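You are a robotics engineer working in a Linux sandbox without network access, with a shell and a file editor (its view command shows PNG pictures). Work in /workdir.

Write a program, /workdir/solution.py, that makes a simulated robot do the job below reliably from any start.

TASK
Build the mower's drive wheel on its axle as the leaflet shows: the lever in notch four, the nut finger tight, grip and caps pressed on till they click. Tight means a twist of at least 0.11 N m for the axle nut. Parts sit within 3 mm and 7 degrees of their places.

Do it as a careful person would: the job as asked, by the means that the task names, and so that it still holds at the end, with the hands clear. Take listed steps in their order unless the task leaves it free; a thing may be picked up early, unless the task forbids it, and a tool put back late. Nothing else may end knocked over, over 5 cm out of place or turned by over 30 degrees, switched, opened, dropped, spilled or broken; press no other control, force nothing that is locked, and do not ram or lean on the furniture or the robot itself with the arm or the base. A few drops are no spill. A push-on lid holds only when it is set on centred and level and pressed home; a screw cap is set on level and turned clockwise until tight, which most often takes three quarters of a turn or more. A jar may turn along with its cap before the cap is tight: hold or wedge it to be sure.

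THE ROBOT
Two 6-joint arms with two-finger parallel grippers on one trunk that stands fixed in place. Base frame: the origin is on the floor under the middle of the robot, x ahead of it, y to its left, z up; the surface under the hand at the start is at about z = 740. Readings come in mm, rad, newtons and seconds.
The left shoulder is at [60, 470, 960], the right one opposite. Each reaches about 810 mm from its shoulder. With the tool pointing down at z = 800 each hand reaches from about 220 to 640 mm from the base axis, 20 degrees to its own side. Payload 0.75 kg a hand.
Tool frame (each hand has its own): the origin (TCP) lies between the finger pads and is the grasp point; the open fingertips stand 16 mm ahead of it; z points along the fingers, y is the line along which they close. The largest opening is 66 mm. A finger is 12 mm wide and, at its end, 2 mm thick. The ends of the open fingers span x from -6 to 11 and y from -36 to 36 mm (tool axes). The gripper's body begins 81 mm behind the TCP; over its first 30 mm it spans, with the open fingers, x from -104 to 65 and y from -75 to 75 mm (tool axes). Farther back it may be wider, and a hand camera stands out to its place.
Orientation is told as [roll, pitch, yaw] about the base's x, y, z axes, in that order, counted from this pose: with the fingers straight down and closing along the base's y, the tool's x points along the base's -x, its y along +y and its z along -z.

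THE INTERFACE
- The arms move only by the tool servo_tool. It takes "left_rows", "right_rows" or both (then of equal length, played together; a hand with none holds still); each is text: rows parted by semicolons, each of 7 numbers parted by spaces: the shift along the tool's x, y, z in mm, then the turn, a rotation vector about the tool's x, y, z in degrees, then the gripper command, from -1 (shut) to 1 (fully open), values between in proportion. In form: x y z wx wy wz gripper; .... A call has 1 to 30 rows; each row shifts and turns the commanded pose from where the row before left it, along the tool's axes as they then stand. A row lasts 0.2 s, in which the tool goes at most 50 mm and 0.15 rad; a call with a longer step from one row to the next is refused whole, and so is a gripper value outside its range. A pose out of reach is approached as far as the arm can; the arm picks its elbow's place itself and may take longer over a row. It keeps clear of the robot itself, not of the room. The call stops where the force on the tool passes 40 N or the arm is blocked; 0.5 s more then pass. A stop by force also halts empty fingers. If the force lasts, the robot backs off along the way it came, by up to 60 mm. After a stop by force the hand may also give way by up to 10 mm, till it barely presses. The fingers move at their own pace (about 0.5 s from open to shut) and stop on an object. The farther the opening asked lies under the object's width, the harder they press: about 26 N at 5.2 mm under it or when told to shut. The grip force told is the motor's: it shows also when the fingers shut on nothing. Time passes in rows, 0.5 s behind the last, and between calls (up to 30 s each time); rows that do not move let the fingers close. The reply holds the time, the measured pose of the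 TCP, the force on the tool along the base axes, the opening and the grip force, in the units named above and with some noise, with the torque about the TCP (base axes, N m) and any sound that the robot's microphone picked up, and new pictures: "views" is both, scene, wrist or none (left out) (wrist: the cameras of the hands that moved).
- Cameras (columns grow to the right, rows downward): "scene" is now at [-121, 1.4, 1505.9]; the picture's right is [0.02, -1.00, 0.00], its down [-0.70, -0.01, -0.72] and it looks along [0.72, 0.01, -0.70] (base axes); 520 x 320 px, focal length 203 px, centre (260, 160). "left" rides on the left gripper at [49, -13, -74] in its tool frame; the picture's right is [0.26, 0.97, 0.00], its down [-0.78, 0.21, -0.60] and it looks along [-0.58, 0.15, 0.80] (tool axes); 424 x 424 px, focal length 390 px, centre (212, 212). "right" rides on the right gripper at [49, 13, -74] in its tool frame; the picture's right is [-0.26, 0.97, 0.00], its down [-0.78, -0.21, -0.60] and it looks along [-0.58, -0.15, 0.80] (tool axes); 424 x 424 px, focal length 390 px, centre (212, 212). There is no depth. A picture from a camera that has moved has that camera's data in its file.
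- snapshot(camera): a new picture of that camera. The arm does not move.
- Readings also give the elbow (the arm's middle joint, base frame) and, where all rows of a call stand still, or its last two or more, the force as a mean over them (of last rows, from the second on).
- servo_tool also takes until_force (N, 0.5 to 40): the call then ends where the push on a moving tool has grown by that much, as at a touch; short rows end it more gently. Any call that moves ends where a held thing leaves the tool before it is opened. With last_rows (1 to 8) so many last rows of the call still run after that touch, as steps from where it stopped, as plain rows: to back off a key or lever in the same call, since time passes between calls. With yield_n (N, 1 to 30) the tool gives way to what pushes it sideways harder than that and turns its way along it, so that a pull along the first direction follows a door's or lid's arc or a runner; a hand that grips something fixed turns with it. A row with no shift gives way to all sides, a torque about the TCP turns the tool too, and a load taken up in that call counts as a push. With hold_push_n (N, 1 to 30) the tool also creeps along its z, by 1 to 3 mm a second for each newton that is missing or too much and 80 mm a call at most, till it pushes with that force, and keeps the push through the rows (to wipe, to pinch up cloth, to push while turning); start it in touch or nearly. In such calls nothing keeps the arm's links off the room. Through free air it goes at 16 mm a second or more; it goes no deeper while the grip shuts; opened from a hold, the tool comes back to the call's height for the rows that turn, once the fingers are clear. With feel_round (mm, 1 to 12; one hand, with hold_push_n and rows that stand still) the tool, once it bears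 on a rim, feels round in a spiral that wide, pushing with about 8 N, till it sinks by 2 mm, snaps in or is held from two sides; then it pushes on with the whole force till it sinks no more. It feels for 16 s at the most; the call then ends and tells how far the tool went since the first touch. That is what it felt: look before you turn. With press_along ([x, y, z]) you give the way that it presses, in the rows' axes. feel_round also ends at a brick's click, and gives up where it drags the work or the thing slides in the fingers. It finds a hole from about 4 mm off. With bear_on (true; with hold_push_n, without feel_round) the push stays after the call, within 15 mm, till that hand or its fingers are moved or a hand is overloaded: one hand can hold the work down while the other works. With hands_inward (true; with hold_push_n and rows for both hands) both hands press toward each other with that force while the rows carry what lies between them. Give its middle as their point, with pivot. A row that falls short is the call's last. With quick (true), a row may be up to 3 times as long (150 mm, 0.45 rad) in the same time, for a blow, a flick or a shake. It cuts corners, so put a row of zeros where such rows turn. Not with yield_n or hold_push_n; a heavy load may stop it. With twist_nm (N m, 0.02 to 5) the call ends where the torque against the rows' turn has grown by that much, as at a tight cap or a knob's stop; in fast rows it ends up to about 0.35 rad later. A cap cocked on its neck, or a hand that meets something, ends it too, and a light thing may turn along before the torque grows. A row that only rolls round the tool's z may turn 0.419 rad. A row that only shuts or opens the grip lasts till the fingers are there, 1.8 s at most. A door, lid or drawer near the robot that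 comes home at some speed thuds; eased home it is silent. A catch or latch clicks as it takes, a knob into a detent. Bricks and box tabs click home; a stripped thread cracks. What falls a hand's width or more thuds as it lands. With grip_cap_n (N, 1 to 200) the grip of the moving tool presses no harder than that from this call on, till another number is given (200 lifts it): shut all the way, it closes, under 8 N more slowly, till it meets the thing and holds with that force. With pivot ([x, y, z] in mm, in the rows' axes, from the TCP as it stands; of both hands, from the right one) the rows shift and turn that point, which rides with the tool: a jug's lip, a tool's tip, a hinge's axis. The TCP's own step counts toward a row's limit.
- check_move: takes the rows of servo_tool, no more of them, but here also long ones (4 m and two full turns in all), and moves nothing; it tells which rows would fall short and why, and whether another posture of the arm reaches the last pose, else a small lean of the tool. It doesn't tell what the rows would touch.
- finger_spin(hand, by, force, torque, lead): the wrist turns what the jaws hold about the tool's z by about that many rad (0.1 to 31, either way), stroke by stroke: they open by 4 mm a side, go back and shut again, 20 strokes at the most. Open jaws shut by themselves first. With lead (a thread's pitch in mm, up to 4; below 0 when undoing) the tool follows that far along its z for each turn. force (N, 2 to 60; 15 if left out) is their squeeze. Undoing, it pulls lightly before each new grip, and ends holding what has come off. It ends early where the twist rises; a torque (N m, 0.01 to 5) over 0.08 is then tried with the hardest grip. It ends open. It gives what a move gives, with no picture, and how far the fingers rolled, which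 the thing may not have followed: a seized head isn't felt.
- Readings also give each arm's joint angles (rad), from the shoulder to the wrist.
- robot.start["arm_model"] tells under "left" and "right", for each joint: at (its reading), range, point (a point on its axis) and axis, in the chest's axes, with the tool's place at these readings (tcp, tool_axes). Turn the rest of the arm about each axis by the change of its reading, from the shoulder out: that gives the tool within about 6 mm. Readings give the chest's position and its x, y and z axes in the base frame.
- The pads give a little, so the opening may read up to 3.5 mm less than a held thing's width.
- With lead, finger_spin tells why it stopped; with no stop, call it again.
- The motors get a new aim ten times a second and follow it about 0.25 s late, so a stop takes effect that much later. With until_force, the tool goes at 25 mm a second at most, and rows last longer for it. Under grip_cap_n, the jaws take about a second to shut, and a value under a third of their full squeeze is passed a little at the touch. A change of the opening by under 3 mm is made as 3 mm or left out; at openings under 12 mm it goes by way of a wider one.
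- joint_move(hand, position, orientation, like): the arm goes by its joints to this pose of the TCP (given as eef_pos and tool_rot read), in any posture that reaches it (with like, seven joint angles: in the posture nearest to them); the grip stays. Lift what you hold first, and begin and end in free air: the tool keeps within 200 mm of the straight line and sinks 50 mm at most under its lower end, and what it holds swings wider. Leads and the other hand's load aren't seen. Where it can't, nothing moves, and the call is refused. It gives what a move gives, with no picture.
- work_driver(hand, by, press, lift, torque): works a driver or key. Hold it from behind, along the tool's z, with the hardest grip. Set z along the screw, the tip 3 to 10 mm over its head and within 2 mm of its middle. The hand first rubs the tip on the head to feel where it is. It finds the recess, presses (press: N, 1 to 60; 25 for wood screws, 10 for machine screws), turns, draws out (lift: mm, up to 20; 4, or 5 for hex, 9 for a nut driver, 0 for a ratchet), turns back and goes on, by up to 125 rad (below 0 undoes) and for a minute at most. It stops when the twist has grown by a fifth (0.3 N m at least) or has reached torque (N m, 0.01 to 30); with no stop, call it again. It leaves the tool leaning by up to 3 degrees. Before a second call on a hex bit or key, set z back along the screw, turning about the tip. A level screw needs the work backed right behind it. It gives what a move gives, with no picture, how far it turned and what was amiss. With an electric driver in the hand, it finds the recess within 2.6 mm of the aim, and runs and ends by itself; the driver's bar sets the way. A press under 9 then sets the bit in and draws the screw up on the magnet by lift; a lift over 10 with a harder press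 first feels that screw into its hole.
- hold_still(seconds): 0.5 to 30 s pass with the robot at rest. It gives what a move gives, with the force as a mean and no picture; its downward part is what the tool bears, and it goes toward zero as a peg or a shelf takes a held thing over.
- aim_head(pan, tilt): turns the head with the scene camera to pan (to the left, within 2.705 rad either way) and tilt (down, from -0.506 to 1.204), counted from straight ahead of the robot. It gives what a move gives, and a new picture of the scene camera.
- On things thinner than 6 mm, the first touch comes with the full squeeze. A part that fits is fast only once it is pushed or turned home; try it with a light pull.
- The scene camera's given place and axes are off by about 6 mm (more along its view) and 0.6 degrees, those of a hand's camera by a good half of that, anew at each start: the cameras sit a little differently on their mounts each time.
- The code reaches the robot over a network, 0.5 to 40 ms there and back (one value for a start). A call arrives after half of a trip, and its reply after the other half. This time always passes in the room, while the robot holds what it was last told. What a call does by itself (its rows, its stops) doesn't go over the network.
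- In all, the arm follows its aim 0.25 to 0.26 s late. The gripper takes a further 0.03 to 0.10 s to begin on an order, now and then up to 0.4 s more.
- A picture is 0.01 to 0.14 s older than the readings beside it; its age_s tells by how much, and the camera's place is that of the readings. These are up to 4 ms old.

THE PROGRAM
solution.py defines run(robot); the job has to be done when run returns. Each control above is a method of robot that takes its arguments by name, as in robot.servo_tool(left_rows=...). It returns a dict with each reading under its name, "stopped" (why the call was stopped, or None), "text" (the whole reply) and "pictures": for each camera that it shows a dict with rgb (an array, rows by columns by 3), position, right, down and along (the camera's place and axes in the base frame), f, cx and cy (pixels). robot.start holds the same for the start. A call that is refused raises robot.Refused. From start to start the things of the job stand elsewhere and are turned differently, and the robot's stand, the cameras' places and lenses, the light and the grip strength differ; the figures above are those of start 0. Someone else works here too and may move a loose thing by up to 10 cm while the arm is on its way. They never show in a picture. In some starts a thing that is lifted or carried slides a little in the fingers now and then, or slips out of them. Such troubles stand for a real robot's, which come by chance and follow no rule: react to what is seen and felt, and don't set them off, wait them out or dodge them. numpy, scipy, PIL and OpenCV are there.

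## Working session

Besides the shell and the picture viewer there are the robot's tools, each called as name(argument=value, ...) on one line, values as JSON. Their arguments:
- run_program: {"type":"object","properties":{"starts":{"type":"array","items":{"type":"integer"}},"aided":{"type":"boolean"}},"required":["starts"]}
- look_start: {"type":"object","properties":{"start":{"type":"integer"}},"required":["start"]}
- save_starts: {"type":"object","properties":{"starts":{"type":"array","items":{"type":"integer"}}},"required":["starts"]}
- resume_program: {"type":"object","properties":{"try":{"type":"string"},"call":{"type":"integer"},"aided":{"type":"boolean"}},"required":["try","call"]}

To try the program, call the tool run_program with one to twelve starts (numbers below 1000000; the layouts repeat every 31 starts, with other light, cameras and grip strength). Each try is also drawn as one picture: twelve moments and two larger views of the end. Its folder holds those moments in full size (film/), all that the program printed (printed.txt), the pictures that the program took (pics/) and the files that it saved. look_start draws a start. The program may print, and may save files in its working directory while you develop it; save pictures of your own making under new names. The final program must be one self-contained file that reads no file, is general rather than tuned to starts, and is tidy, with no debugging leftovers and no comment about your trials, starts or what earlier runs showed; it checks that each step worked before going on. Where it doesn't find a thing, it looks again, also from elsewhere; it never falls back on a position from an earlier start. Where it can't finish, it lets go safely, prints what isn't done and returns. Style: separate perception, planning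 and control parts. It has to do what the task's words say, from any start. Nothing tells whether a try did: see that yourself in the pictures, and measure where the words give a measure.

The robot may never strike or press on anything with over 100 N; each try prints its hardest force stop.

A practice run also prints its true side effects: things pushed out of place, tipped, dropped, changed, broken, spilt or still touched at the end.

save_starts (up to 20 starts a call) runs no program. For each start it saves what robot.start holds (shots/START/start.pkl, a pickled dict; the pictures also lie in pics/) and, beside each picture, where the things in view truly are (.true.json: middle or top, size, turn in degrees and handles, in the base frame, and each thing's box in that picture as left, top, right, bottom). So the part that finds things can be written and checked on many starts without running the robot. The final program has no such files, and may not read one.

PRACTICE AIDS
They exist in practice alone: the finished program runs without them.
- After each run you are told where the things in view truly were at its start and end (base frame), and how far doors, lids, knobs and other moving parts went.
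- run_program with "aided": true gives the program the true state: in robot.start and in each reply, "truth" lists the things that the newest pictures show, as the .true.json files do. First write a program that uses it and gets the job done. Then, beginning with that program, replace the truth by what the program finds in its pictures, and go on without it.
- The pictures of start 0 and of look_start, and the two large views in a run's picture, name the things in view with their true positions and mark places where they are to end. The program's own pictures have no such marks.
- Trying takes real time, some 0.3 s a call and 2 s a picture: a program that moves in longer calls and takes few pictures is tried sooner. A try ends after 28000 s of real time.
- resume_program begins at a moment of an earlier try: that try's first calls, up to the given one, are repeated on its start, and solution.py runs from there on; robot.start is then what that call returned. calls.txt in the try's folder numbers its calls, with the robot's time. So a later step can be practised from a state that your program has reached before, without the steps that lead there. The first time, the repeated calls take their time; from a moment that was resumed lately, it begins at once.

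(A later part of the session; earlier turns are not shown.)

```bash
cd /workdir && cat src/20_fit.py src/25_calib.py
```

```text
# ====================================================================== perception: pictures and edge fits

def sample(image, pixels):
    """The image at any array of pixel places, interpolated."""
    flat = (pixels.reshape(-1, 2) - 0.5).astype(np.float32)
    rows = 1 + len(flat) // 1024
    grid = np.resize(flat, (rows, 1024, 2))
    values = cv2.remap(image, grid, None, cv2.INTER_LINEAR, borderMode=cv2.BORDER_REPLICATE)
    return values.reshape(rows * 1024, -1)[:len(flat)].reshape(pixels.shape[:-1] + image.shape[2:])


def edge_maps(tone):
    """How well each pixel passes for an edge, for eight directions of its normal."""
    gx, gy = (cv2.Sobel(tone, cv2.CV_32F, dx, 1 - dx, scale=0.19) for dx in (1, 0))
    xx, xy, yy = (cv2.transform(product, np.ones((1, 3))) for product in (gx * gx, gx * gy, gy * gy))
    maps = []
    for angle in np.arange(8) * math.pi / 8:
        c, s = math.cos(angle), math.sin(angle)
        across = c * c * xx + 2 * c * s * xy + s * s * yy
        maps.append(cv2.GaussianBlur(across / (4 * (xx + yy) - 3 * across + 0.5 ** 2), (0, 0), 1.0))
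    return np.array(maps)


def direction_bins(normals):
    return np.round(np.arctan2(normals[:, 1], normals[:, 0]) * 8 / math.pi).astype(int) % 8


class View:
    """A picture with the pose of its camera, and the bodies (shape, pose) known to stand in the way."""

    def __init__(self, picture, camera=None, screens=()):
        self.rgb = np.asarray(picture["rgb"])
        self.focal = float(picture["f"])
        self.centre = np.array([picture["cx"], picture["cy"]], float)
        self.size = np.array(self.rgb.shape[1::-1])
        self.camera = camera_pose(picture) if camera is None else camera
        self.screens = list(screens)
        self.tone = cv2.GaussianBlur(np.sqrt(self.rgb.astype(np.float32) + 6), (0, 0), 0.6)

    @cached_property
    def edge_maps(self):
        return edge_maps(self.tone)

    @property
    def eye(self):
        return self.camera[:3, 3]

    def project(self, points):
        local = carry(inverse(self.camera), points)
        return local[..., :2] / np.maximum(local[..., 2:], 1.0) * self.focal + self.centre

    def rays(self, pixels):
        flat = (np.asarray(pixels, float) - self.centre) / self.focal
        return unit(np.concatenate([flat, np.ones_like(flat[..., :1])], -1) @ self.camera[:3, :3].T)

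    def on_level(self, pixels, height):
        rays = self.rays(pixels)
        return self.eye + rays * (height - self.eye[2]) / np.minimum(rays[..., 2:], -1e-3)

    def framed(self, pixels, margin=3):
        return ((pixels > margin) & (pixels < self.size - margin)).all(-1)

    def unhidden(self, points, bodies):
        shown = np.ones(len(points), bool)
        way = self.eye - points
        reach, ray = np.linalg.norm(way, axis=1), unit(way)
        for shape, T in bodies:
            if shown.any():
                shown[shown] = shape.hit(T, points[shown], ray[shown]) > reach[shown] - 15
        return shown

    def sees(self, points, bodies=()):
        """Which points are in the picture and hidden by no known body."""
        shown = self.framed(self.project(points))
        shown[shown] = self.unhidden(points[shown], [*bodies, *self.screens])
        return shown

    def normals(self, points, tangents):
        along = unit(self.project(points + 0.05 * tangents) - self.project(points))
        return np.stack([-along[..., 1], along[..., 0]], -1)

    def contrast(self, pixels, normals, steps):
        """The colour step across each edge sample, at each of `steps` pixels along its normal."""
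        line = np.r_[steps[0] - 1, steps[0] - 0.5, steps, steps[-1] + 0.5, steps[-1] + 1]
        places = pixels[:, None] + line[:, None] * normals[:, None]
        aside = np.c_[normals[:, 1], -normals[:, 0]][:, None]
        tone = sum(sample(self.tone, places + k * aside) for k in (-1.2, 0, 1.2)) / 3
        return np.linalg.norm(tone[:, 3:-1] - tone[:, 1:-3], axis=-1)


def camera_pose(picture):
    axes = np.array([picture["right"], picture["down"], picture["along"]], float).T
    left, _, right = np.linalg.svd(axes)
    return pose(picture["position"], left @ right)


@dataclass
class Fit:
    """A pose found in a picture.

    `support` is the share of `count` edge samples that the picture bears out. `unbiased` is the pose by the
    picture alone, and `weight` tells how firmly the picture holds it.
    """
    pose: np.ndarray
    support: float = 0.0
    count: int = 0
    weight: np.ndarray = field(default_factory=lambda: np.zeros((6, 6)))
    unbiased: np.ndarray = None


def visible_edges(view, shape, T, bodies=(), pitch=3.0):
    spacing = pitch * norm(view.eye - T[:3, 3]) / view.focal
    points, tangents = shape.edges(T, view.eye, spacing)
    shown = view.sees(carry(T, points), [(shape, T), *bodies])
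    return points[shown], tangents[shown]


def share_in_sight(view, shape, T, bodies=()):
    """The share of a shape's near side that is in the picture and behind nothing else."""
    points = carry(T, shape.edges(T, view.eye, 4.0)[0])
    points = points[view.unhidden(points, [(shape, T)])]
    return float(view.sees(points, bodies).mean()) if len(points) else 0.0


def match_edges(view, points, tangents, reach):
    """For each edge sample: its pixel, its normal, how far off the picture's edge lies, and that edge's worth."""
    pixels, normals = view.project(points), view.normals(points, tangents)
    steps = np.arange(-math.ceil(reach) - 1, math.ceil(reach) + 1.1, 0.5)
    contrast = view.contrast(pixels, normals, steps)
    left, middle, right = contrast[:, :-2], contrast[:, 1:-1], contrast[:, 2:]
    worth = middle ** 2 / (middle ** 2 + 0.45 ** 2) * ((middle >= left) & (middle > right))
    best = np.argmax(worth * middle ** 0.3 * np.exp(-0.5 * (steps[1:-1] / (0.6 * reach)) ** 2), axis=1)
    row = np.arange(len(points))
    left, middle, right = left[row, best], middle[row, best], right[row, best]
    gap = steps[1:-1][best] + 0.25 * np.clip((right - left) / np.maximum(2 * middle - left - right, 1e-6), -1, 1)
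    return pixels, normals, gap, worth[row, best]


def pixel_rates(view, points, normals, origin):
    """How fast each sample moves along its normal as the shape shifts, and turns about its origin."""
    local = carry(inverse(view.camera), points)
    slope = np.c_[normals, -(normals * local[:, :2]).sum(1) / local[:, 2]] * view.focal / local[:, 2:]
    slope = slope @ view.camera[:3, :3].T
    return np.c_[slope, np.cross(points - origin, slope)]


def weights(*spread):
    return np.diag(1 / np.array(spread, float) ** 2)


def fit_edges(view, shape, start, prior, expected=None, bodies=(), reaches=(5, 3, 2, 1.5)):
    """Moves a shape from `start` onto the picture's edges; `prior` weighs its offset from `expected`."""
    T, expected = start, start if expected is None else expected
    for reach in reaches:
        own, own_tangents = visible_edges(view, shape, T, bodies)
        if len(own) < 12:
            return Fit(start)
        for _ in range(3):
            points = carry(T, own)
            _, normals, gap, worth = match_edges(view, points, own_tangents @ T[:3, :3].T, reach)
            rates = pixel_rates(view, points, normals, T[:3, 3])
            step = np.zeros(6)
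            for _ in range(3):
                trust = worth / (1 + ((gap - rates @ step) / (0.35 * reach)) ** 2) / (0.9 * reach) ** 2
                weight = rates.T @ (rates * trust[:, None])
                step = np.linalg.solve(weight + prior, rates.T @ (trust * gap) - prior @ offset(T, expected))
            T = nudged(T, step)
    support = float(np.mean(worth * np.exp(-0.5 * ((gap - rates @ step) / 0.8) ** 2)))
    return Fit(T, support, len(own), weight,
               nudged(T, np.linalg.solve(weight + 0.02 * prior, prior @ offset(T, expected))))


def seek(view, shape, T, radius, bodies=(), stride=2):
    """The shape slid across the picture, by up to `radius` pixels, to where its edges match best."""
    own, tangents = visible_edges(view, shape, T, bodies, pitch=4.0)
    if len(own) < 12:
        return T
    thin = slice(None, None, 1 + len(own) // 400)
    points, tangents = carry(T, own[thin]), tangents[thin] @ T[:3, :3].T
    pixels, normals = view.project(points).astype(int), view.normals(points, tangents)
    way = direction_bins(normals)
    span = int(radius // stride) * stride
    maps = np.pad(view.edge_maps, ((0, 0), (span, span), (span, span)), constant_values=0.15)
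    score = sum(maps[w, v:v + 2 * span + 1:stride, u:u + 2 * span + 1:stride] for w, (u, v) in zip(way, pixels))
    shifts = np.arange(-span, span + 1, stride)
    score = score * (1 - 0.12 * (shifts[:, None] ** 2 + shifts ** 2) / radius ** 2)
    row, column = np.unravel_index(np.argmax(score), score.shape)
    middle = pixels.mean(0)
    R = swing(view.rays(middle), view.rays(middle + (shifts[column], shifts[row])))
    return shifted(T, (R - np.eye(3)) @ (points.mean(0) - view.eye))



# ====================================================================== perception: calibration

ON_TABLE = weights(30, 30, 0.25, 0.002, 0.002, 0.4)


class Gauge:
    """Turns one arm's readings into true poses, by the errors of its joints and of its camera's mount."""

    SPREAD = np.r_[0.02, 0.015, 0.02, 0.04, 0.04, 0.04, 4, 4, 4, 0.006, 0.006, 0.006]

    def __init__(self, linkage, tool, picture):
        self.linkage, self.picture = linkage, picture
        self.given_mount = inverse(tool) @ camera_pose(picture)
        self.errors = np.zeros(12)

    @property
    def trim(self):
        return self.errors[:6]

    @property
    def mount(self):
        return nudged(self.given_mount, self.errors[6:])

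    def tool(self, read):
        return self.linkage.tool(read + self.trim)

    def open_hand(self):
        """A view that tells what the open fingers hide."""
        return HandView(self.picture, self, np.zeros(6), OPENING)

    def rates(self, read, point):
        """How a point seen by the camera shifts and turns with each error."""
        tool = self.tool(read)
        axes, lever = tool[:3, :3], point - (tool @ self.mount)[:3, 3]
        by_mount = np.block([[axes, np.cross(axes.T, lever).T], [np.zeros((3, 3)), axes]])
        return np.hstack([self.linkage.rates(read + self.trim, point), by_mount])


class HandView(View):
    """A picture of a hand's camera, placed by that arm's gauge."""

    def __init__(self, picture, gauge, read, opening):
        super().__init__(picture)
        self.gauge, self.read, self.opening = gauge, read, opening
        self.place()

    def place(self):
        self.tool = self.gauge.tool(self.read)
        self.camera = self.tool @ self.gauge.mount
        self.screens = [(finger_shape(self.opening), self.tool)]

    @cached_property
    def openness(self):
        """For each pixel, how many pixels it is from the fingers and the picture's border."""
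        mask = np.pad(np.ones(self.size[::-1] - 2, np.uint8), 1)
        for finger in self.screens[0][0].solids:
            corners = self.project(carry(self.tool, finger.corners)).astype(np.int32)
            cv2.fillConvexPoly(mask, cv2.convexHull(corners), 0)
        return cv2.distanceTransform(mask, cv2.DIST_L2, 3)


class Mark:
    """The pose of something that stands still; `prior` weighs its offset from where it was first taken to be."""

    def __init__(self, T, prior=ON_TABLE):
        self.pose = self.expected = T
        self.prior = prior


def softened(view, fit, size):
    """A fit's weight, allowing for what is unknown of the arm's pose and of the shape, which is `size` across."""
    ray = fit.pose[:3, 3] - view.eye
    doubt = np.diag(np.r_[np.full(3, 0.2), np.full(3, 0.001 + 0.4 / size)] ** 2)
    doubt[:3, :3] += np.outer(ray, ray) * (0.2 / size) ** 2
    return fit.weight @ np.linalg.inv(np.eye(6) + doubt @ fit.weight)


class Survey:
    """Finds the errors of both arms and the poses of all marks together, from every sighting so far."""

    def __init__(self, gauges):
        self.gauges, self.sightings = list(gauges), []

    def add(self, view, mark, fit, size):
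        self.sightings.append((view.gauge, view.read, mark, inverse(view.camera) @ fit.unbiased,
                               softened(view, fit, size)))

    def forget(self, mark):
        self.sightings = [sighting for sighting in self.sightings if sighting[2] is not mark]

    def solve(self, rounds=2):
        marks = list(dict.fromkeys(sighting[2] for sighting in self.sightings))
        first = dict(zip(self.gauges, range(0, 24, 12))) | {mark: 24 + 6 * i for i, mark in enumerate(marks)}
        prior = block_diag(*[weights(*Gauge.SPREAD)] * 2, *(mark.prior for mark in marks))
        for _ in range(rounds):
            drift = np.concatenate([gauge.errors for gauge in self.gauges]
                                   + [offset(mark.pose, mark.expected) for mark in marks])
            terms = []
            for gauge, read, mark, seen, weight in self.sightings:
                T = gauge.tool(read) @ gauge.mount @ seen
                columns = np.r_[first[gauge] + np.arange(12), first[mark] + np.arange(6)]
                terms.append((columns, np.hstack([gauge.rates(read, T[:3, 3]), -np.eye(6)]),
                              offset(T, mark.pose), weight))
            step = self.robust_step(terms, prior, drift)
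            for gauge in self.gauges:
                gauge.errors = gauge.errors + step[first[gauge]:first[gauge] + 12]
            for mark in marks:
                mark.pose = nudged(mark.pose, step[first[mark]:first[mark] + 6])

    @staticmethod
    def robust_step(terms, prior, drift):
        trust = np.ones(len(terms))
        for _ in range(4):
            normal, pull = prior.copy(), prior @ drift
            for share, (columns, rates, miss, weight) in zip(trust, terms):
                normal[np.ix_(columns, columns)] += share * rates.T @ weight @ rates
                pull[columns] += share * rates.T @ weight @ miss
            step = -np.linalg.solve(normal, pull)
            left = [(miss + rates @ step[columns], weight) for columns, rates, miss, weight in terms]
            trust = np.array([1 / (1 + miss @ weight @ miss / 12) for miss, weight in left])
        return step
```

```bash
cd /workdir && cat src/30_find.py src/35_bench.py
```

```text
# ====================================================================== perception: finding things

FAINT, DOUBTFUL, SURE = 0.33, 0.45, 0.62


def chroma(rgb):
    """Red and blue against green, which shadows leave nearly unchanged."""
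    logs = np.log(rgb.astype(np.float32) + 4)
    return logs[..., (0, 2)] - logs[..., 1:2]


def spot_fixture(view):
    """The fixture's rough pose in a picture of the scene camera, by its red plate; None if it doesn't show."""
    cell, half = 4.0, 36
    x, y = np.meshgrid(np.arange(120, 850, cell), np.arange(-600, 600, cell))
    red = sample(chroma(view.rgb), view.project(np.stack([x, y, np.full_like(x, TABLE + PLATE_TOP)], -1)))[..., 0]
    red = np.clip((red - np.median(red) - 0.1) / 0.25, 0, 1).astype(np.float32)
    foot, best = np.array(FOOT), (0.5, None)
    for angle in np.radians(np.arange(0, 360, 4)):
        plate, below = np.zeros((2, 2 * half + 1, 2 * half + 1), np.uint8)
        for mask, outline in ((plate, PLATE), (below, foot)):
            cv2.fillPoly(mask, [np.round(outline @ turn_z(angle)[:2, :2].T / cell + half).astype(np.int32)], 1)
        around = cv2.dilate(plate | below, np.ones((7, 7), np.uint8)) - (plate | below)
        score = cv2.filter2D(red, -1, plate / plate.sum() - around / around.sum())
        at = np.unravel_index(np.argmax(score), score.shape)
        if score[at] > best[0]:
            best = score[at], pose([x[at], y[at], TABLE], turn_z(angle))
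    return best[1]


def fit_fixture(view, T, reach):
    """The fixture's pose in a hand's picture, where it shows up to `reach` pixels from T."""
    fits = []
    for angle in (0, -0.07, 0.07) if reach > 30 else (0,):
        start = seek(view, FIXTURE, nudged(T, np.r_[0, 0, 0, 0, 0, angle]), reach)
        fits.append(fit_edges(view, FIXTURE, start, weights(10, 10, 10, 0.05, 0.05, 0.05), reaches=(9, 6, 4, 3, 2, 1.5)))
    return max(fits, key=lambda fit: fit.support)


class Overhead:
    """A hand's picture laid flat as if seen from straight above, in cells of 1 mm, to search it for outlines."""

    SPAN, BORDER, UNSEEN = 460, 150, 0.1

    def __init__(self, view):
        self.view, self.levels = view, {}
        self.corner = view.on_level(view.centre, TABLE)[:2] - self.SPAN / 2

    def maps(self, level):
        level = 4 * round(level / 4)
        if level not in self.levels:
            x, y = np.meshgrid(*(start + np.arange(self.SPAN) for start in self.corner))
            pixels = self.view.project(np.stack([x, y, np.full_like(x, TABLE + level)], -1))
            maps = edge_maps(sample(self.view.tone, pixels))
            maps[:, sample(self.view.openness, pixels) < 5] = self.UNSEEN
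            self.levels[level] = np.pad(maps, ((0, 0), (self.BORDER,) * 2, (self.BORDER,) * 2),
                                        constant_values=self.UNSEEN)
        return self.levels[level]

    def places(self, rest, count=2, least=0.22):
        """The poses at which the picture matches the part's outline best."""
        maps, scores, outlines = self.maps(rest.level), [], outlines_of(rest)
        for _, cells, ways in outlines:
            scores.append(sum(maps[way, y:y + self.SPAN:2, x:x + self.SPAN:2]
                              for (x, y), way in zip(cells + self.BORDER, ways)) / len(ways))
        score, turn = np.max(scores, axis=0), np.argmax(scores, axis=0)
        found = []
        while len(found) < count and score.max() > least:
            y, x = np.unravel_index(np.argmax(score), score.shape)
            found.append(pose([*(self.corner + (2 * x, 2 * y)), TABLE], turn_z(outlines[turn[y, x]][0])))
            cv2.circle(score, (int(x), int(y)), int(rest.kind.radius), 0, -1)
        return found


@cache
def outlines_of(rest):
    """For each of a part's distinct turns: the cells of its outline from above, and their normals' directions."""
    eye = np.array([0.1, 0, 5000])
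    points, tangents = rest.shape.edges(np.eye(4), eye, 1.0)
    shown = np.isinf(rest.shape.hit(np.eye(4), points, unit(eye - points)))
    shown &= (abs(points[:, 2] - rest.level) < 4.5) & (abs(tangents[:, 2]) < 0.9)
    thin = np.flatnonzero(shown)[::1 + shown.sum() // 90]
    points, normals = points[thin], np.cross(tangents[thin], UP)
    arc_step = 9.0 if rest.kind.radius > 50 else 3.0
    count = max(1, math.ceil(rest.period * np.linalg.norm(points[:, :2], axis=1).max() / arc_step))
    return [(angle, np.round(points @ turn_z(angle).T)[:, :2].astype(int), direction_bins(normals @ turn_z(angle).T))
            for angle in np.arange(count) * rest.period / count]


def table_tint(view):
    tints = chroma(view.rgb[::4, ::4])[view.openness[::4, ::4] > 3]
    green = tints[(tints[:, 0] < -0.06) & (tints[:, 1] < 0.05)]
    return np.median(green, axis=0) if len(green) > 300 else np.array([-0.35, -0.18])


def shows_table(view, points):
    """Which points show the table's green, and which of them are in the open at all."""
    pixels = view.project(points)
    tint = chroma(sample(view.rgb, pixels)) - table_tint(view)
    in_open = sample(view.openness, pixels) > 4
    return in_open & (abs(tint) < (0.16, 0.2)).all(-1), in_open


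def off_colour(view, kind, T):
    """How far the colour of the pixels that a part would cover is from the part's."""
    pixels = np.clip(view.project(carry(T, kind.shape.edges(T, view.eye, 3.0)[0])), 0, view.size)
    pixels = np.transpose(grid(*np.linspace(pixels.min(0), pixels.max(0), 24).T))
    pixels = pixels[np.isfinite(kind.shape.hit(T, view.eye, view.rays(pixels))) & (sample(view.openness, pixels) > 2)]
    if len(pixels) < 10:
        return 1.0
    tint = chroma(sample(view.rgb, pixels).mean(0)) - table_tint(view)
    least, most = np.reshape(kind.tint, (2, 2)).T
    return norm(tint - np.clip(tint, least, most))


def green_around(view, rest, T):
    """The share of a part's near surroundings that shows the table."""
    points = carry(T, footprint(rest.bulk, 9, 8.0))
    points = points[np.min([bulk.placed(T).gaps(points) for bulk in rest.bulk], axis=0) > 5]
    green, in_open = shows_table(view, points[view.unhidden(points, [(rest.shape, T)])])
    return (green.sum() + 2) / (in_open.sum() + 2)


@dataclass(eq=False)
class Find:
    """A part as one picture shows it."""
    rest: Rest
    view: HandView
    fit: Fit
    score: float = 0.0

    @property
    def bulk(self):
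        return [bulk.placed(self.fit.pose) for bulk in self.rest.bulk]


def examine(view, rest, T, reach=5, bodies=(), least_share=0.7):
    """How well a picture bears out a part lying within `reach` pixels of T."""
    start = seek(view, rest.shape, T, reach, bodies, stride=1)
    start = shifted(T, view.on_level(view.project(start[:3, 3]), T[2, 3]) - T[:3, 3])
    fit = fit_edges(view, rest.shape, start, weights(3, 3, 1, 0.01, 0.01, 0.15), bodies=bodies,
                    reaches=(5, 3, 2, 1.5) if rest.kind.radius > 50 else (2.5, 1.5))
    if fit.support < FAINT:
        return Find(rest, view, fit)
    return Find(rest, view, fit, fit.support - off_colour(view, rest.kind, fit.pose @ rest.frame)
                - 0.5 * max(0, least_share - share_in_sight(view, rest.shape, fit.pose, bodies))
                - 0.5 * max(0, 0.5 - green_around(view, rest, fit.pose)))


def search(view, rests):
    overhead = Overhead(view)
    finds = [examine(view, rest, T) for rest in rests for T in overhead.places(rest)]
    return [find for find in finds if find.score > DOUBTFUL]


def best_finds(finds, wanted, taken):
    """The best finds of the wanted kinds that keep off each other and off the room already taken."""
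    chosen, wanted, taken = [], list(wanted), list(taken)
    for find in sorted(finds, key=lambda find: -find.score - 0.15 * (find.rest.kind.radius > 50)):
        middle = find.fit.pose[:3, 3]
        if find.rest.kind in wanted and all(bulk.gaps(middle) > 4 for bulk in taken):
            chosen.append(find)
            wanted.remove(find.rest.kind)
            taken += find.bulk
    return chosen


# ====================================================================== perception: what is where

class Part:
    """A loose part."""

    def __init__(self, rest, T):
        self.kind, self.rest = rest.kind, rest
        self.mark = Mark(pose((*T[:2, 3], TABLE), turn_z(heading(T))))
        self.failed_grasps = []

    @property
    def pose(self):
        return self.mark.pose @ self.rest.frame

    @property
    def lying(self):
        return bool(self.rest.frame[2, 2] < 0.5)

    @property
    def middle(self):
        return carry(self.mark.pose, (0, 0, self.rest.level))

    @property
    def bulk(self):
        return [bulk.placed(self.mark.pose) for bulk in self.rest.bulk]


class Bench:
    """The fixture with what is built on it, the loose parts, and the stretch of table known to be there."""

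    CELL = 20.0

    def __init__(self, gauges, fixture):
        self.survey = Survey(gauges)
        self.fixture = Mark(fixture, weights(15, 15, 0.1, 0.0005, 0.0005, 0.1))
        self.parts, self.stands, self.built = [], [], {}
        x, y = grid(np.arange(-210, 291, self.CELL), np.arange(-520, 521, self.CELL))
        cells = fixture[:3, 3] + np.c_[x, y, 0 * x]
        self.cells = cells[np.min([bulk.gaps(cells) for bulk in self.obstacles()], axis=0) > 0]
        self.is_table = np.zeros(len(self.cells), bool)

    def obstacles(self, without=None):
        frame = self.fixture.pose
        bulks = OWN_STAND + [bulk.placed(frame) for bulk in FIXTURE_BULK + SURROUNDINGS]
        bulks += [bulk.placed(frame @ T) for step, T in self.built.items() for bulk in step.kind.bulk]
        return bulks + [bulk for part in self.parts + self.stands if part is not without for bulk in part.bulk]

    def assembly(self):
        """The built parts as bodies that may hide something."""
        return [(step.kind.shape, self.fixture.pose @ T) for step, T in self.built.items()]

    def bodies(self, without=None):
        return [(FIXTURE, self.fixture.pose), *self.assembly(),
                *((part.rest.shape, part.mark.pose) for part in self.parts if part is not without
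                  and part.kind.height > 30)]

    def missing(self):
        kinds = [step.kind for step in STEPS if step not in self.built]
        for part in self.parts:
            if part.kind in kinds:
                kinds.remove(part.kind)
        return kinds

    def seat(self, step):
        """A step's seat in the fixture's frame; the grip goes where the lever has truly come to lie."""
        if step.kind is GRIP:
            return pose((*carry(self.built[STEPS[0]], (LEVER_POST, 0, 0))[:2], step.seat[2, 3]))
        return step.seat

    def sight_fixture(self, view, in_hand):
        """The fixture's pose as this picture has it; once the wheel hides it, the wheel tells."""
        wheel = [Placed(WHEEL.shape, T) for step, T in self.built.items() if step.kind is WHEEL]
        others = [body for body in self.assembly() if body[0] is not WHEEL.shape]
        fit = fit_edges(view, Shape(*FIXTURE.solids, *wheel), self.fixture.pose,
                        weights(0.5, 0.5, 0.3, 0.002, 0.002, 0.003), bodies=others + in_hand, reaches=(5, 3, 2, 1.5))
        note("  fixture", round(fit.support, 2), fit.count, offset(fit.pose, self.fixture.pose) * (1, 1, 1, 57, 57, 57))  #D
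        return fit.pose if fit.support > 0.5 and fit.count > 60 else self.fixture.pose

    def note_table(self, view):
        self.is_table |= shows_table(view, self.cells)[0] & in_good_sight(view.camera, view, self.cells)

    def note(self, part, find):
        self.survey.add(find.view, part.mark, find.fit, min(80, 2 * part.kind.radius))

    def admit(self, find, others=()):
        part = Part(find.rest, find.fit.pose)
        self.parts.append(part)
        for other in {find, *others}:
            gap = offset(other.fit.pose, find.fit.pose)
            if other.rest is find.rest and norm(gap[:3]) < 5 and (abs(gap[5]) < 0.1 or not find.rest.period):
                self.note(part, other)
        self.is_table |= np.min([bulk.gaps(self.cells) for bulk in part.bulk], axis=0) < self.CELL
        return part

    def remove(self, part, taken=False):
        self.parts.remove(part)
        if part.rest.stays and taken:
            self.stands.append(part)

    def confirm(self, part, view, reach=8):
        """Whether the picture shows the part where it was; if so, the picture refines its place."""
        find = examine(view, part.rest, part.mark.pose, reach, self.bodies(part), least_share=0.2)
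        note('  confirm', round(find.fit.support, 2), round(find.score, 2), offset(find.fit.pose, part.mark.pose)[:3])  #D
        show(view, [(part.rest.shape, find.fit.pose)])  #D
        if find.score < np.interp(norm(offset(find.fit.pose, part.mark.pose)[:3]), (2, 4), (FAINT, DOUBTFUL + 0.05)):
            return False
        self.note(part, find)
        self.survey.solve()
        return True


def in_good_sight(camera, view, cells):
    """Which cells of the table a camera at this pose shows well, if its fingers stand as in `view`."""
    local = carry(inverse(camera), cells)
    depth, away = np.maximum(local[:, 2], 1), np.linalg.norm(local, axis=1)
    open_by = sample(view.openness, local[:, :2] / depth[:, None] * view.focal + view.centre)
    return (open_by > 18 * view.focal / depth) & (away < 430) & (camera[2, 3] - TABLE > 0.64 * away)


def fit_held(view, kind, expected, bodies=()):
    """The pose of a part in the fingers; it may have slid, or tipped about the line on which they close."""
    frame = block_diag(*[view.tool[:3, :3]] * 2)
    prior = frame @ weights(1.2, 0.6, 1.2, 0.015, 0.03, 0.015) @ frame.T
    pivot = view.tool @ pose((3, 0, 14))
    own_turn = np.r_[0, 0, 0, expected[:3, 2]]
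    if kind.period and kind is not NUT:
        prior -= 0.98 * np.outer(prior @ own_turn, prior @ own_turn) / (own_turn @ prior @ own_turn)
    best = fit_edges(view, kind.shape, expected, prior, bodies=bodies, reaches=(8, 5, 3, 2, 1.5))
    if best.support < SURE:
        for tip in np.radians([0, -8, 8, -18, 18, -30, 30]):
            start = seek(view, kind.shape, pivot @ pose(R=turn_y(tip)) @ inverse(pivot) @ expected, 30, bodies)
            fit = fit_edges(view, kind.shape, start, prior / 9, bodies=bodies)
            if fit.support > best.support + 0.04:
                best = fit
    return best


def fit_built(view, kind, seat, highest, bodies):
    """The pose of a part that is on its shaft, anywhere from its seat up to `highest` above it."""
    prior = weights(0.4, 0.4, 3, 0.06, 0.06, 0.1)
    turns = np.arange(4) * kind.period / 4 if kind.period and not kind.keyed else [0.0]
    best = Fit(seat)
    for rise in np.arange(0, highest + 1, 2.0):
        for turn in turns:
            fit = fit_edges(view, kind.shape, shifted(seat, rise * UP) @ pose(R=turn_z(turn)), prior, bodies=bodies,
                            reaches=(4, 2.5, 1.5))
            if fit.support > best.support + 0.02:
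                best = fit
        if best.support > SURE + 0.08:
            break
    return best
```

```bash
cd /workdir && cat src/40_plan.py src/45_grasp.py
```

```text
# ====================================================================== planning: room and reach

LEAST_BEND = 0.2
JOINT_LOW = np.array([-2.1, -1.3, LEAST_BEND + 0.21, -2.4, 0.2, -3.0])
JOINT_HIGH = np.array([2.1, 1.19, 2.85, 2.4, 2.15, 3.0])
JOINT_RESERVE = np.array([0.1, 0.05, 0.15, 0.2, 0.1, 0.15])
JOINT_ARMS = np.array([600, 600, 500, 330, 330, 300])


def rim_points(x0, x1, y0, y1, z, spacing):
    corners = np.array(oblong(x0, x1, y0, y1), float)
    sides = [np.linspace(a, b, math.ceil(norm(b - a) / spacing), endpoint=False)
             for a, b in zip(corners, np.roll(corners, -1, 0))]
    return np.c_[np.vstack(sides), np.full(sum(map(len, sides)), z)]


def hand_points(opening):
    """Points on the gripper in the tool's frame, and the room that each is to keep."""
    table = np.array(FINGER + ((-80, -25, 23.5, 7, 42),))[::-1]
    finger = np.vstack([rim_points(*(np.interp(z, table[:, 0], column) for column in table.T[1:]), z, spacing)
                        for z, spacing in ((16.3, 4), (11, 5), (4, 6), (-5, 8), (-16, 10), (-28, 12), (-40, 12),
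                                           (-52, 12), (-66, 14), (-80, 14))]) + (0, opening / 2, 0)
    body = [rim_points(-35, 35, -75, 75, z, 16) for z in (-81, -120)]
    body += [rim_points(-104, -60, -24, 24, -81, 15), rim_points(-104, -60, -24, 24, -135, 24),
             rim_points(36, 65, -28, 28, -62, 15), rim_points(36, 65, -28, 28, -92, 28),
             rim_points(-40, 40, -40, 40, -200, 40)]
    points = np.vstack([finger, finger * (1, -1, 1), *body])
    return points, np.interp(-points[:, 2], (-16.3, 0, 40, 80), (0, 1.5, 4, 7))


def finger_points(opening, spare):
    """Points that lie `spare` outside the fingers' ends, and the room that each is to keep."""
    table = np.array(FINGER)[::-1]
    rims = []
    for z in (16.3, 8, -4):
        x0, x1, y0, y1 = (np.interp(z, table[:, 0], column) for column in table.T[1:])
        rims.append(rim_points(x0 - spare, x1 + spare, y0, y1 + spare, z - 0.6 * spare, 5))
    finger = np.vstack(rims) + (0, opening / 2, 0)
    return np.vstack([finger, finger * (1, -1, 1)]), np.zeros(2 * len(finger))


def clearance(poses, points, room, obstacles):
    """For each pose, the least gap of the points to the table and the obstacles, less the room they keep."""
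    placed = carry(poses, points)
    least = (placed[..., 2] - TABLE - room).min(-1)
    low, high = placed.reshape(-1, 3).min(0) - 30, placed.reshape(-1, 3).max(0) + 30
    for thing in obstacles:
        if thing.top > low[2] and np.all((thing.at > low[:2] - thing.radius) & (thing.at < high[:2] + thing.radius)):
            least = np.minimum(least, (thing.gaps(placed) - room).min(-1))
    return least


def in_reach(q, reserve=1.0):
    return ((q > JOINT_LOW + reserve * JOINT_RESERVE) & (q < JOINT_HIGH - reserve * JOINT_RESERVE)).all(-1)


def strain(q):
    """How awkward a posture is: a stretched elbow, a straight wrist, joints near their ends."""
    return (np.maximum(0, 0.9 - q[..., 2]) * 3 + np.maximum(0, 0.6 - q[..., 4]) * 3
            + np.maximum(0, abs(q[..., 5]) - 2.2) + 0.15 * abs(q[..., 3]))


def viewpoints(gauge, target, distances, obstacles):
    """Postures whose camera sees the target between the open fingers, and how far off plumb each looks at it."""
    turn, lean, distance = grid(np.radians(np.arange(-150, 151, 15)), np.radians(np.arange(-35, 41, 7.5)), distances)
    R = tool_axes(gauge.linkage.bearing(target) + turn, lean)
    eye = gauge.mount[:3, 3]
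    sight = unit((0, 0, 8) - eye)
    poses = pose(target - R @ eye - R @ sight * distance[:, None], R)
    q = gauge.linkage.joints(poses)
    good = in_reach(q)
    if good.any():
        good[good] = clearance(poses[good], *hand_points(OPENING), obstacles) > 12
    return q[good], np.arccos(-(R @ sight)[good, 2]), distance[good]


def spread_out(postures, first, count):
    """Postures as unlike each other as can be, in an order that keeps the way short."""
    chosen = [first]
    while len(chosen) < count:
        apart = np.linalg.norm((postures[:, None] - np.array(chosen)) * (2, 2, 2, 1, 1.5, 0.7), axis=-1).min(1)
        chosen.append(postures[np.argmax(apart)])
    tour = [chosen.pop(0)]
    while chosen:
        tour.append(chosen.pop(int(np.argmin([abs((q - tour[-1]) * JOINT_ARMS).max() for q in chosen]))))
    return tour


def eased(length, step):
    """Shares of a way, from rest to rest, with no step longer than `step`."""
    count = max(1, math.ceil(length / step))
    speeds = np.minimum(1, (np.minimum(np.arange(count + 2), np.arange(count + 2)[::-1]) + 1) / 2)
    return np.cumsum(speeds) / speeds.sum() if count > 1 else np.array([1.0])


def joint_line(start, goal, step):
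    return start + (goal - start) * eased(abs((goal - start) * JOINT_ARMS).max(), step)[:, None]


def straight_line(linkage, start, goal, step):
    change = offset(goal, start)
    shares = eased(max(norm(change[:3]), norm(change[3:]) * 200), step)
    return linkage.joints(np.array([nudged(start, change * share) for share in shares]), LEAST_BEND)


def route(linkage, start, goal, points, room, obstacles, step=40.0):
    """Joint angles from one posture to another: straight up as far as needed, across, and straight down."""
    ends = linkage.tool(np.array([start, goal]))
    needed = min(14.0, clearance(ends, points, room, obstacles).min() - 2)
    far = norm(ends[1, :2, 3] - ends[0, :2, 3]) > 120
    least = np.maximum(0, TABLE + 58 - carry(ends, points)[..., 2].min(1)) * far
    for height in (0, *(TABLE + np.arange(50, 330, 25))):
        rises = np.maximum(least, height - ends[:, 2, 3])
        if height and np.all(rises == least):
            continue
        over = shifted(ends, rises[:, None] * UP)
        across = linkage.joints(over, LEAST_BEND)
        if clearance(linkage.tool(joint_line(*across, 12)), points, room, obstacles).min() > needed:
            break
    legs = [straight_line(linkage, ends[0], over[0], step * 0.6)] if rises[0] > 1 else []
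    legs.append(joint_line(*across, step))
    if rises[1] > 1:
        legs.append(straight_line(linkage, over[1], ends[1], step * 0.6))
    return np.vstack(legs)


def lookouts(gauge, obstacles):
    """Postures from which to search the table, with their cameras' poses."""
    bearing, out, turn, lean = grid(np.radians(np.arange(-80, 81, 10)), np.arange(200, 561, 60),
                                    np.radians([-60, -30, 0, 30, 60]), np.radians([-30, -15, 0]))
    places = gauge.linkage.shoulder * (1, 1, 0) + np.c_[out * np.cos(bearing), out * np.sin(bearing), 0 * out + TABLE + 215]
    poses = pose(places, tool_axes(bearing + turn, lean))
    q = gauge.linkage.joints(poses)
    good = in_reach(q) & (abs(places[:, 1]) < 620)
    good[good] = clearance(poses[good], *hand_points(OPENING), obstacles) > 20
    return q[good], poses[good] @ gauge.mount


class SearchPlan:
    """Chooses one view after another, each the one that shows most of what is still unseen.

    When all has been seen, a new round begins from other postures.
    """

    def __init__(self, gauges, cells, worth, obstacles):
        self.cells, self.worth, self.round = cells, worth, 0
        self.unseen = np.ones(len(cells), bool)
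        self.options = [(side, q, camera) for side, gauge in zip(HANDS, gauges)
                        for q, camera in zip(*lookouts(gauge, obstacles))]
        self.sides = np.array([side for side, _, _ in self.options])
        self.postures = np.array([q for _, q, _ in self.options])
        sights = {side: gauge.open_hand() for side, gauge in zip(HANDS, gauges)}
        self.shows = np.array([in_good_sight(camera, sights[side], cells) for side, _, camera in self.options])

    def left(self):  #D
        return self.round, int(self.unseen.sum())  #D

    def gain(self, view):
        return (in_good_sight(view.camera, view, self.cells) & self.unseen) @ self.worth

    def tick_off(self, view):
        self.unseen &= ~in_good_sight(view.camera, view, self.cells)

    def next_view(self, side, joints):
        gains = self.shows @ (self.worth * self.unseen)
        if gains.max() < 2.5 * self.worth.min():
            self.round += 1
            self.unseen[:] = True
            gains = self.shows @ self.worth
        if self.round > 1:
            return None
        way = np.where(self.sides == side, abs((self.postures - joints) * JOINT_ARMS).max(1), 1500 if side else 0)
        best = int(np.argmax(gains / (1 + way / 1200 + 0.1 * strain(self.postures))))
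        self.shows[(self.sides == self.sides[best]) & (abs(self.postures - self.postures[best]).max(1) < 0.3)] = False
        return self.options[best][:2]


# ====================================================================== planning: grasps and moves

GRASP_TURNS, GRASP_LEANS = np.radians(np.arange(0, 360, 15)), np.radians(np.arange(-180, 180, 7.5))
FINGER_GAP = 6.0
SET_DOWN_COST = 4.0


def fingertip(lean):
    """The point of the fingers' ends that is laid on a part's axis, and how far above their lowest corner it is."""
    sine = np.sin(lean)
    aside, back = 3.0 * np.clip(sine / 0.45, -1, 1), 4.0 * np.clip((abs(sine) - 0.7) / 0.3, 0, 1)
    return np.stack([3.15 + aside, 0 * sine, 16.3 - back], -1), (5.05 - abs(aside)) * abs(sine)


def grasp(kind, turn, lean):
    """The tool's pose in the frame of the part that it holds."""
    tip, above = fingertip(lean)
    height = kind.height / 2 + (kind.low + above - kind.height / 2) * np.clip(2 * np.cos(lean), -1, 1)
    return pose(np.stack([kind.at + 0 * height, 0 * height, height], -1), tool_axes(turn, lean)) @ pose(-tip)


def pose_costs(linkage, tools, opening, obstacles, lift, lenient=False):
    """What it costs to stand at each tool pose and to rise from it by `lift`; infinite where that can't be done.

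    Plans keep some reserve, which is given up (`lenient`) once the part is in the fingers.
    """
    costs = np.full(tools.shape[:-2], np.inf)
    low, high = linkage.joints(tools), linkage.joints(shifted(tools, lift * UP))
    reserve = 0.0 if lenient else 1.0
    good = in_reach(low, reserve) & in_reach(high, reserve) & (abs(low - high).max(-1) < 1.1 - 0.2 * reserve)
    good &= (abs(tools[..., 2, 1]) < 0.25 - 0.13 * reserve) & (tools[..., 2, 2] < -0.36 - 0.14 * reserve)
    if good.any():
        points, room = hand_points(opening)
        tight = clearance(tools[good], points, room, obstacles)
        wide = clearance(tools[good], points[room > 3], room[room > 3], obstacles)
        cramped = sum(cost * (clearance(tools[good], *finger_points(opening, spare), obstacles) < 0)
                      for spare, cost in ((2, 4), (4, 1.5), (7, 0.4)))
        lean, slant = np.arccos(-tools[good][:, 2, 2]), np.arccos(-tools[good][:, 2, :3] @ unit((-46, 0, 88)))
        costs[good] = np.where(tight > 2.5 * reserve - 2.5, np.maximum(strain(low[good]), strain(high[good])) * 0.5 + 2 * lean ** 2
                               + 0.4 * slant ** 2 + np.maximum(0, 1 - wide / 10) + cramped + np.maximum(0, -tight), np.inf)
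    return costs


@dataclass(eq=False)
class Station:
    """A pose of a part, with each arm's cost for each grasp of it there."""
    hold: Kind
    pose: np.ndarray
    costs: np.ndarray
    rest: Rest = None


def station(linkages, hold, T, obstacles, lift, rest=None, sweep=0):
    """With `sweep`, the part is to be turned there by so many steps either way."""
    turn, lean = np.meshgrid(GRASP_TURNS, GRASP_LEANS, indexing="ij")
    tools = shifted(T @ grasp(hold, turn, lean), max(0, 0.3 - hold.low) * UP * (T[2, 3] < TABLE + 1))
    costs = np.array([pose_costs(linkage, tools, hold.width + 2 * FINGER_GAP, obstacles, lift) for linkage in linkages])
    if sweep:
        costs = np.max([np.roll(costs, shift, axis=1) for shift in range(-sweep, sweep + 1)], axis=0)
    elif hold.sides:
        costs[:, abs(wrap(GRASP_TURNS, TURN / hold.sides)) > 0.01] = np.inf
    return Station(hold, T, costs, rest)


def link(source, target):
    """The cost of the best single carry between two stations, with its arm and grasp."""
    total = source.costs + (target.costs if source.hold.keyed else target.costs.min(1, keepdims=True))
    best = np.unravel_index(np.argmin(total), total.shape)
    return total[best], best


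@dataclass
class Move:
    """One carry of a part: to its seat, or, with a `rest`, to a place on the table from which it is taken anew."""
    cost: float
    side: str
    hold: Kind
    frame: np.ndarray         # the part as it is to be built in, in the frame in which it was seen
    grasp: np.ndarray
    target: np.ndarray
    rest: Rest = None


def free_places(bench, rest, obstacles, count):
    """Poses for a part on free table, spread over the stretch where the arms work."""
    middle = rest.bulk[len(rest.bulk) // 2].at
    outline = footprint(rest.bulk, 14, 12.0)
    known = cKDTree(bench.cells[bench.is_table, :2])
    cells = bench.cells[bench.is_table & (abs(bench.cells[:, 1]) < 480) & (bench.cells[:, 0] < 660)]
    turns = np.arange(8) * TURN / 8 if rest.period == TURN else np.zeros(1)
    poses = (pose(cells[:, None], turn_z(turns)) @ pose((*-middle, 0))).reshape(-1, 4, 4)
    placed, middles = carry(poses, outline), np.repeat(cells, len(turns), axis=0)
    room = np.min([bulk.gaps(placed).min(-1) for bulk in obstacles], axis=0)
    on_table = (known.query(placed[..., :2])[0] < bench.CELL).all(-1)
    worth, chosen = np.where(on_table & (room > 0), np.minimum(room, 50), -np.inf), []
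    for side in np.resize((0, 0, -1, 0, 0, 1) if count > 12 else (0, -1, 1), count):
        best = np.argmax(worth - 0.2 * np.linalg.norm(middles - (380, 260 * side, TABLE), axis=1))
        away = np.linalg.norm(middles - middles[best], axis=1)
        chosen += list(poses[(away < 1) & np.isfinite(worth)])
        worth[away < 55] = -np.inf
    return chosen


def sources_of(linkages, part, hold, obstacles):
    """The stations at which a part can be taken as it lies; a grasp that has failed on it costs more."""
    frames = [np.eye(4)] + [pose(hold.height * UP, turn_x(math.pi))] * (hold.reversible and part.lying)
    sources = [station(linkages, hold, part.pose @ frame, obstacles, 40) for frame in frames]
    for source in sources:
        axes = source.pose[:3, :3] @ tool_axes(*np.meshgrid(GRASP_TURNS, GRASP_LEANS, indexing="ij"))
        for side, failed in part.failed_grasps:
            source.costs[HANDS.index(side)] += 3 * ((axes * failed).sum((-1, -2)) > 2.75)
    return sources


def next_move(linkages, bench, part, step, keep_off=()):
    """The first carry of the cheapest way to bring a part to its seat; None if there is none.

    With `keep_off`, the way leads by a place on the table that is clear of those bulks.
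    """
    kind, obstacles = part.kind, bench.obstacles()
    others = bench.obstacles(part) + (part.bulk if part.rest.stays else []) + list(keep_off)
    seat = shifted(bench.fixture.pose @ bench.seat(step), step.short * UP)
    goal = station(linkages, kind, seat, others + [bulk.placed(seat) for bulk in kind.bulk], step.depth - step.short + 16,
                   sweep=2 * (kind is NUT))
    holds = [kind] + [LEVER_BY_POST] * (kind is LEVER)
    sources = [source for hold in holds for source in sources_of(linkages, part, hold, obstacles)]
    ways = [(*link(source, goal), source, goal) for source in sources if source.hold is kind and not keep_off]
    if all(way[0] > SET_DOWN_COST + 2 for way in ways):
        stops = [{hold: station(linkages, hold, T @ rest.frame, others + [bulk.placed(T) for bulk in rest.bulk], 40, rest)
                  for hold in holds}
                 for rest in [upright(kind)] + [on_side(kind)] * part.lying
                 for T in free_places(bench, rest, others, 9 if rest.period == TURN else 24)]
        onward = [link(stop[kind], goal)[0] for stop in stops]
        ready = [(stops[i], onward[i]) for i in np.argsort(onward)[:10]]
        for stop, cost in zip(stops, onward):
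            cost = min(cost, *(link(stop[hold], then[hold])[0] + SET_DOWN_COST + last
                               for then, last in ready for hold in holds))
            for source in sources:
                first, how = link(source, stop[source.hold])
                ways.append((first + SET_DOWN_COST + cost, how, source, stop[source.hold]))
    ways = [way for way in ways if np.isfinite(way[0])]
    if not ways:
        return None
    cost, (arm, turn, lean), source, target = min(ways, key=lambda way: way[0])
    return Move(cost, HANDS[arm], source.hold, inverse(part.pose) @ source.pose,
                grasp(source.hold, GRASP_TURNS[turn], GRASP_LEANS[lean]), target.pose, target.rest)


def in_the_way(linkages, bench, part, coming):
    """Whether some bulks that are to come would cover a part, or make it hard to take."""
    outline = carry(part.mark.pose, footprint(part.rest.bulk, 0, 8.0))
    gap = min(bulk.gaps(outline).min() for bulk in coming)
    if not 4 < gap < 90:
        return gap <= 4
    now, then = (station(linkages, part.kind, part.pose, bench.obstacles() + more, 40).costs.min() for more in ([], coming))
    return then > now + 2


def best_turn(linkage, kind, target, held, obstacles, lift):
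    """The target pose of a held part, turned about its own axis to suit the arm; None if no turn does."""
    turns = np.zeros(1) if kind.keyed else np.radians(np.arange(0, 360, 5))
    targets = target @ pose(R=turn_z(turns))
    own = [bulk.placed(target) for bulk in kind.bulk] if target[2, 2] > 0.9 else []
    costs = pose_costs(linkage, shifted(targets @ inverse(held), 2 * UP), kind.width + FINGER_GAP, obstacles + own, lift,
                       lenient=True)
    return targets[np.argmin(costs)] if np.isfinite(costs.min()) else None


def spare_place(linkage, bench, rest, held):
    """A free place on the table where an arm can put what it holds; None if there is none."""
    obstacles = bench.obstacles()
    places = (best_turn(linkage, rest.kind, T @ rest.frame, held, obstacles, 25)
              for T in free_places(bench, rest, obstacles, 24))
    return next((place for place in places if place is not None), None)


def second_grasp(linkages, bench, kind, T, tried):
    """The arm's side and the tool's pose to take a part anew on its shaft, across the directions that were tried."""
    obstacles = bench.obstacles() + [bulk.placed(T) for bulk in kind.bulk]
    costs = station(linkages, kind, T, obstacles, 30).costs
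    for closing in tried:
        costs = costs + 2.5 * ((T[:3, :3] @ turn_z(GRASP_TURNS))[..., 1] @ closing)[:, None] ** 2
    arm, turn, lean = np.unravel_index(np.argmin(costs), costs.shape)
    if np.isinf(costs[arm, turn, lean]):
        return None
    return HANDS[arm], T @ grasp(kind, GRASP_TURNS[turn], GRASP_LEANS[lean])


def tamping_pose(linkage, tool, top, opening, obstacles):
    """The tool, as upright as the arm allows, with its fingertips on a point; and that point in the tool's frame."""
    leans = -math.asin(tool[2, 0]) * np.linspace(0, 1, 7)
    tips = np.c_[3.15 + 4.2 * np.clip(np.sin(leans) / 0.15, -1, 1), 0 * leans, 16.3 + 0 * leans]
    tools = pose(top, tool_axes(math.atan2(-tool[0, 1], tool[1, 1]), leans)) @ pose(-tips)
    costs = pose_costs(linkage, shifted(tools, 3 * UP), opening, obstacles, 30, lenient=True) + 8 * abs(leans)
    best = np.argmin(costs) if np.isfinite(costs.min()) else -1
    return tools[best], tips[best]


def widest_sweep(linkage, tools, opening, obstacles):
    """Of some poses in a row, the first and the last of the run round the middle one that the arm can pass."""
    costs = pose_costs(linkage, tools, opening, obstacles, 12, lenient=True)
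    good = costs < costs.min() + 3
    first = last = len(tools) // 2
    while first > 0 and good[first - 1]:
        first -= 1
    while last < len(tools) - 1 and good[last + 1]:
        last += 1
    return first, last


def held_points(kind, held):
    """Points on a held part in the tool's frame."""
    under = footprint(kind.bulk, 0, 10.0)
    return carry(held, np.vstack([under, under[::3] + min(kind.height, kind.bulk[0].top) * UP]))
```

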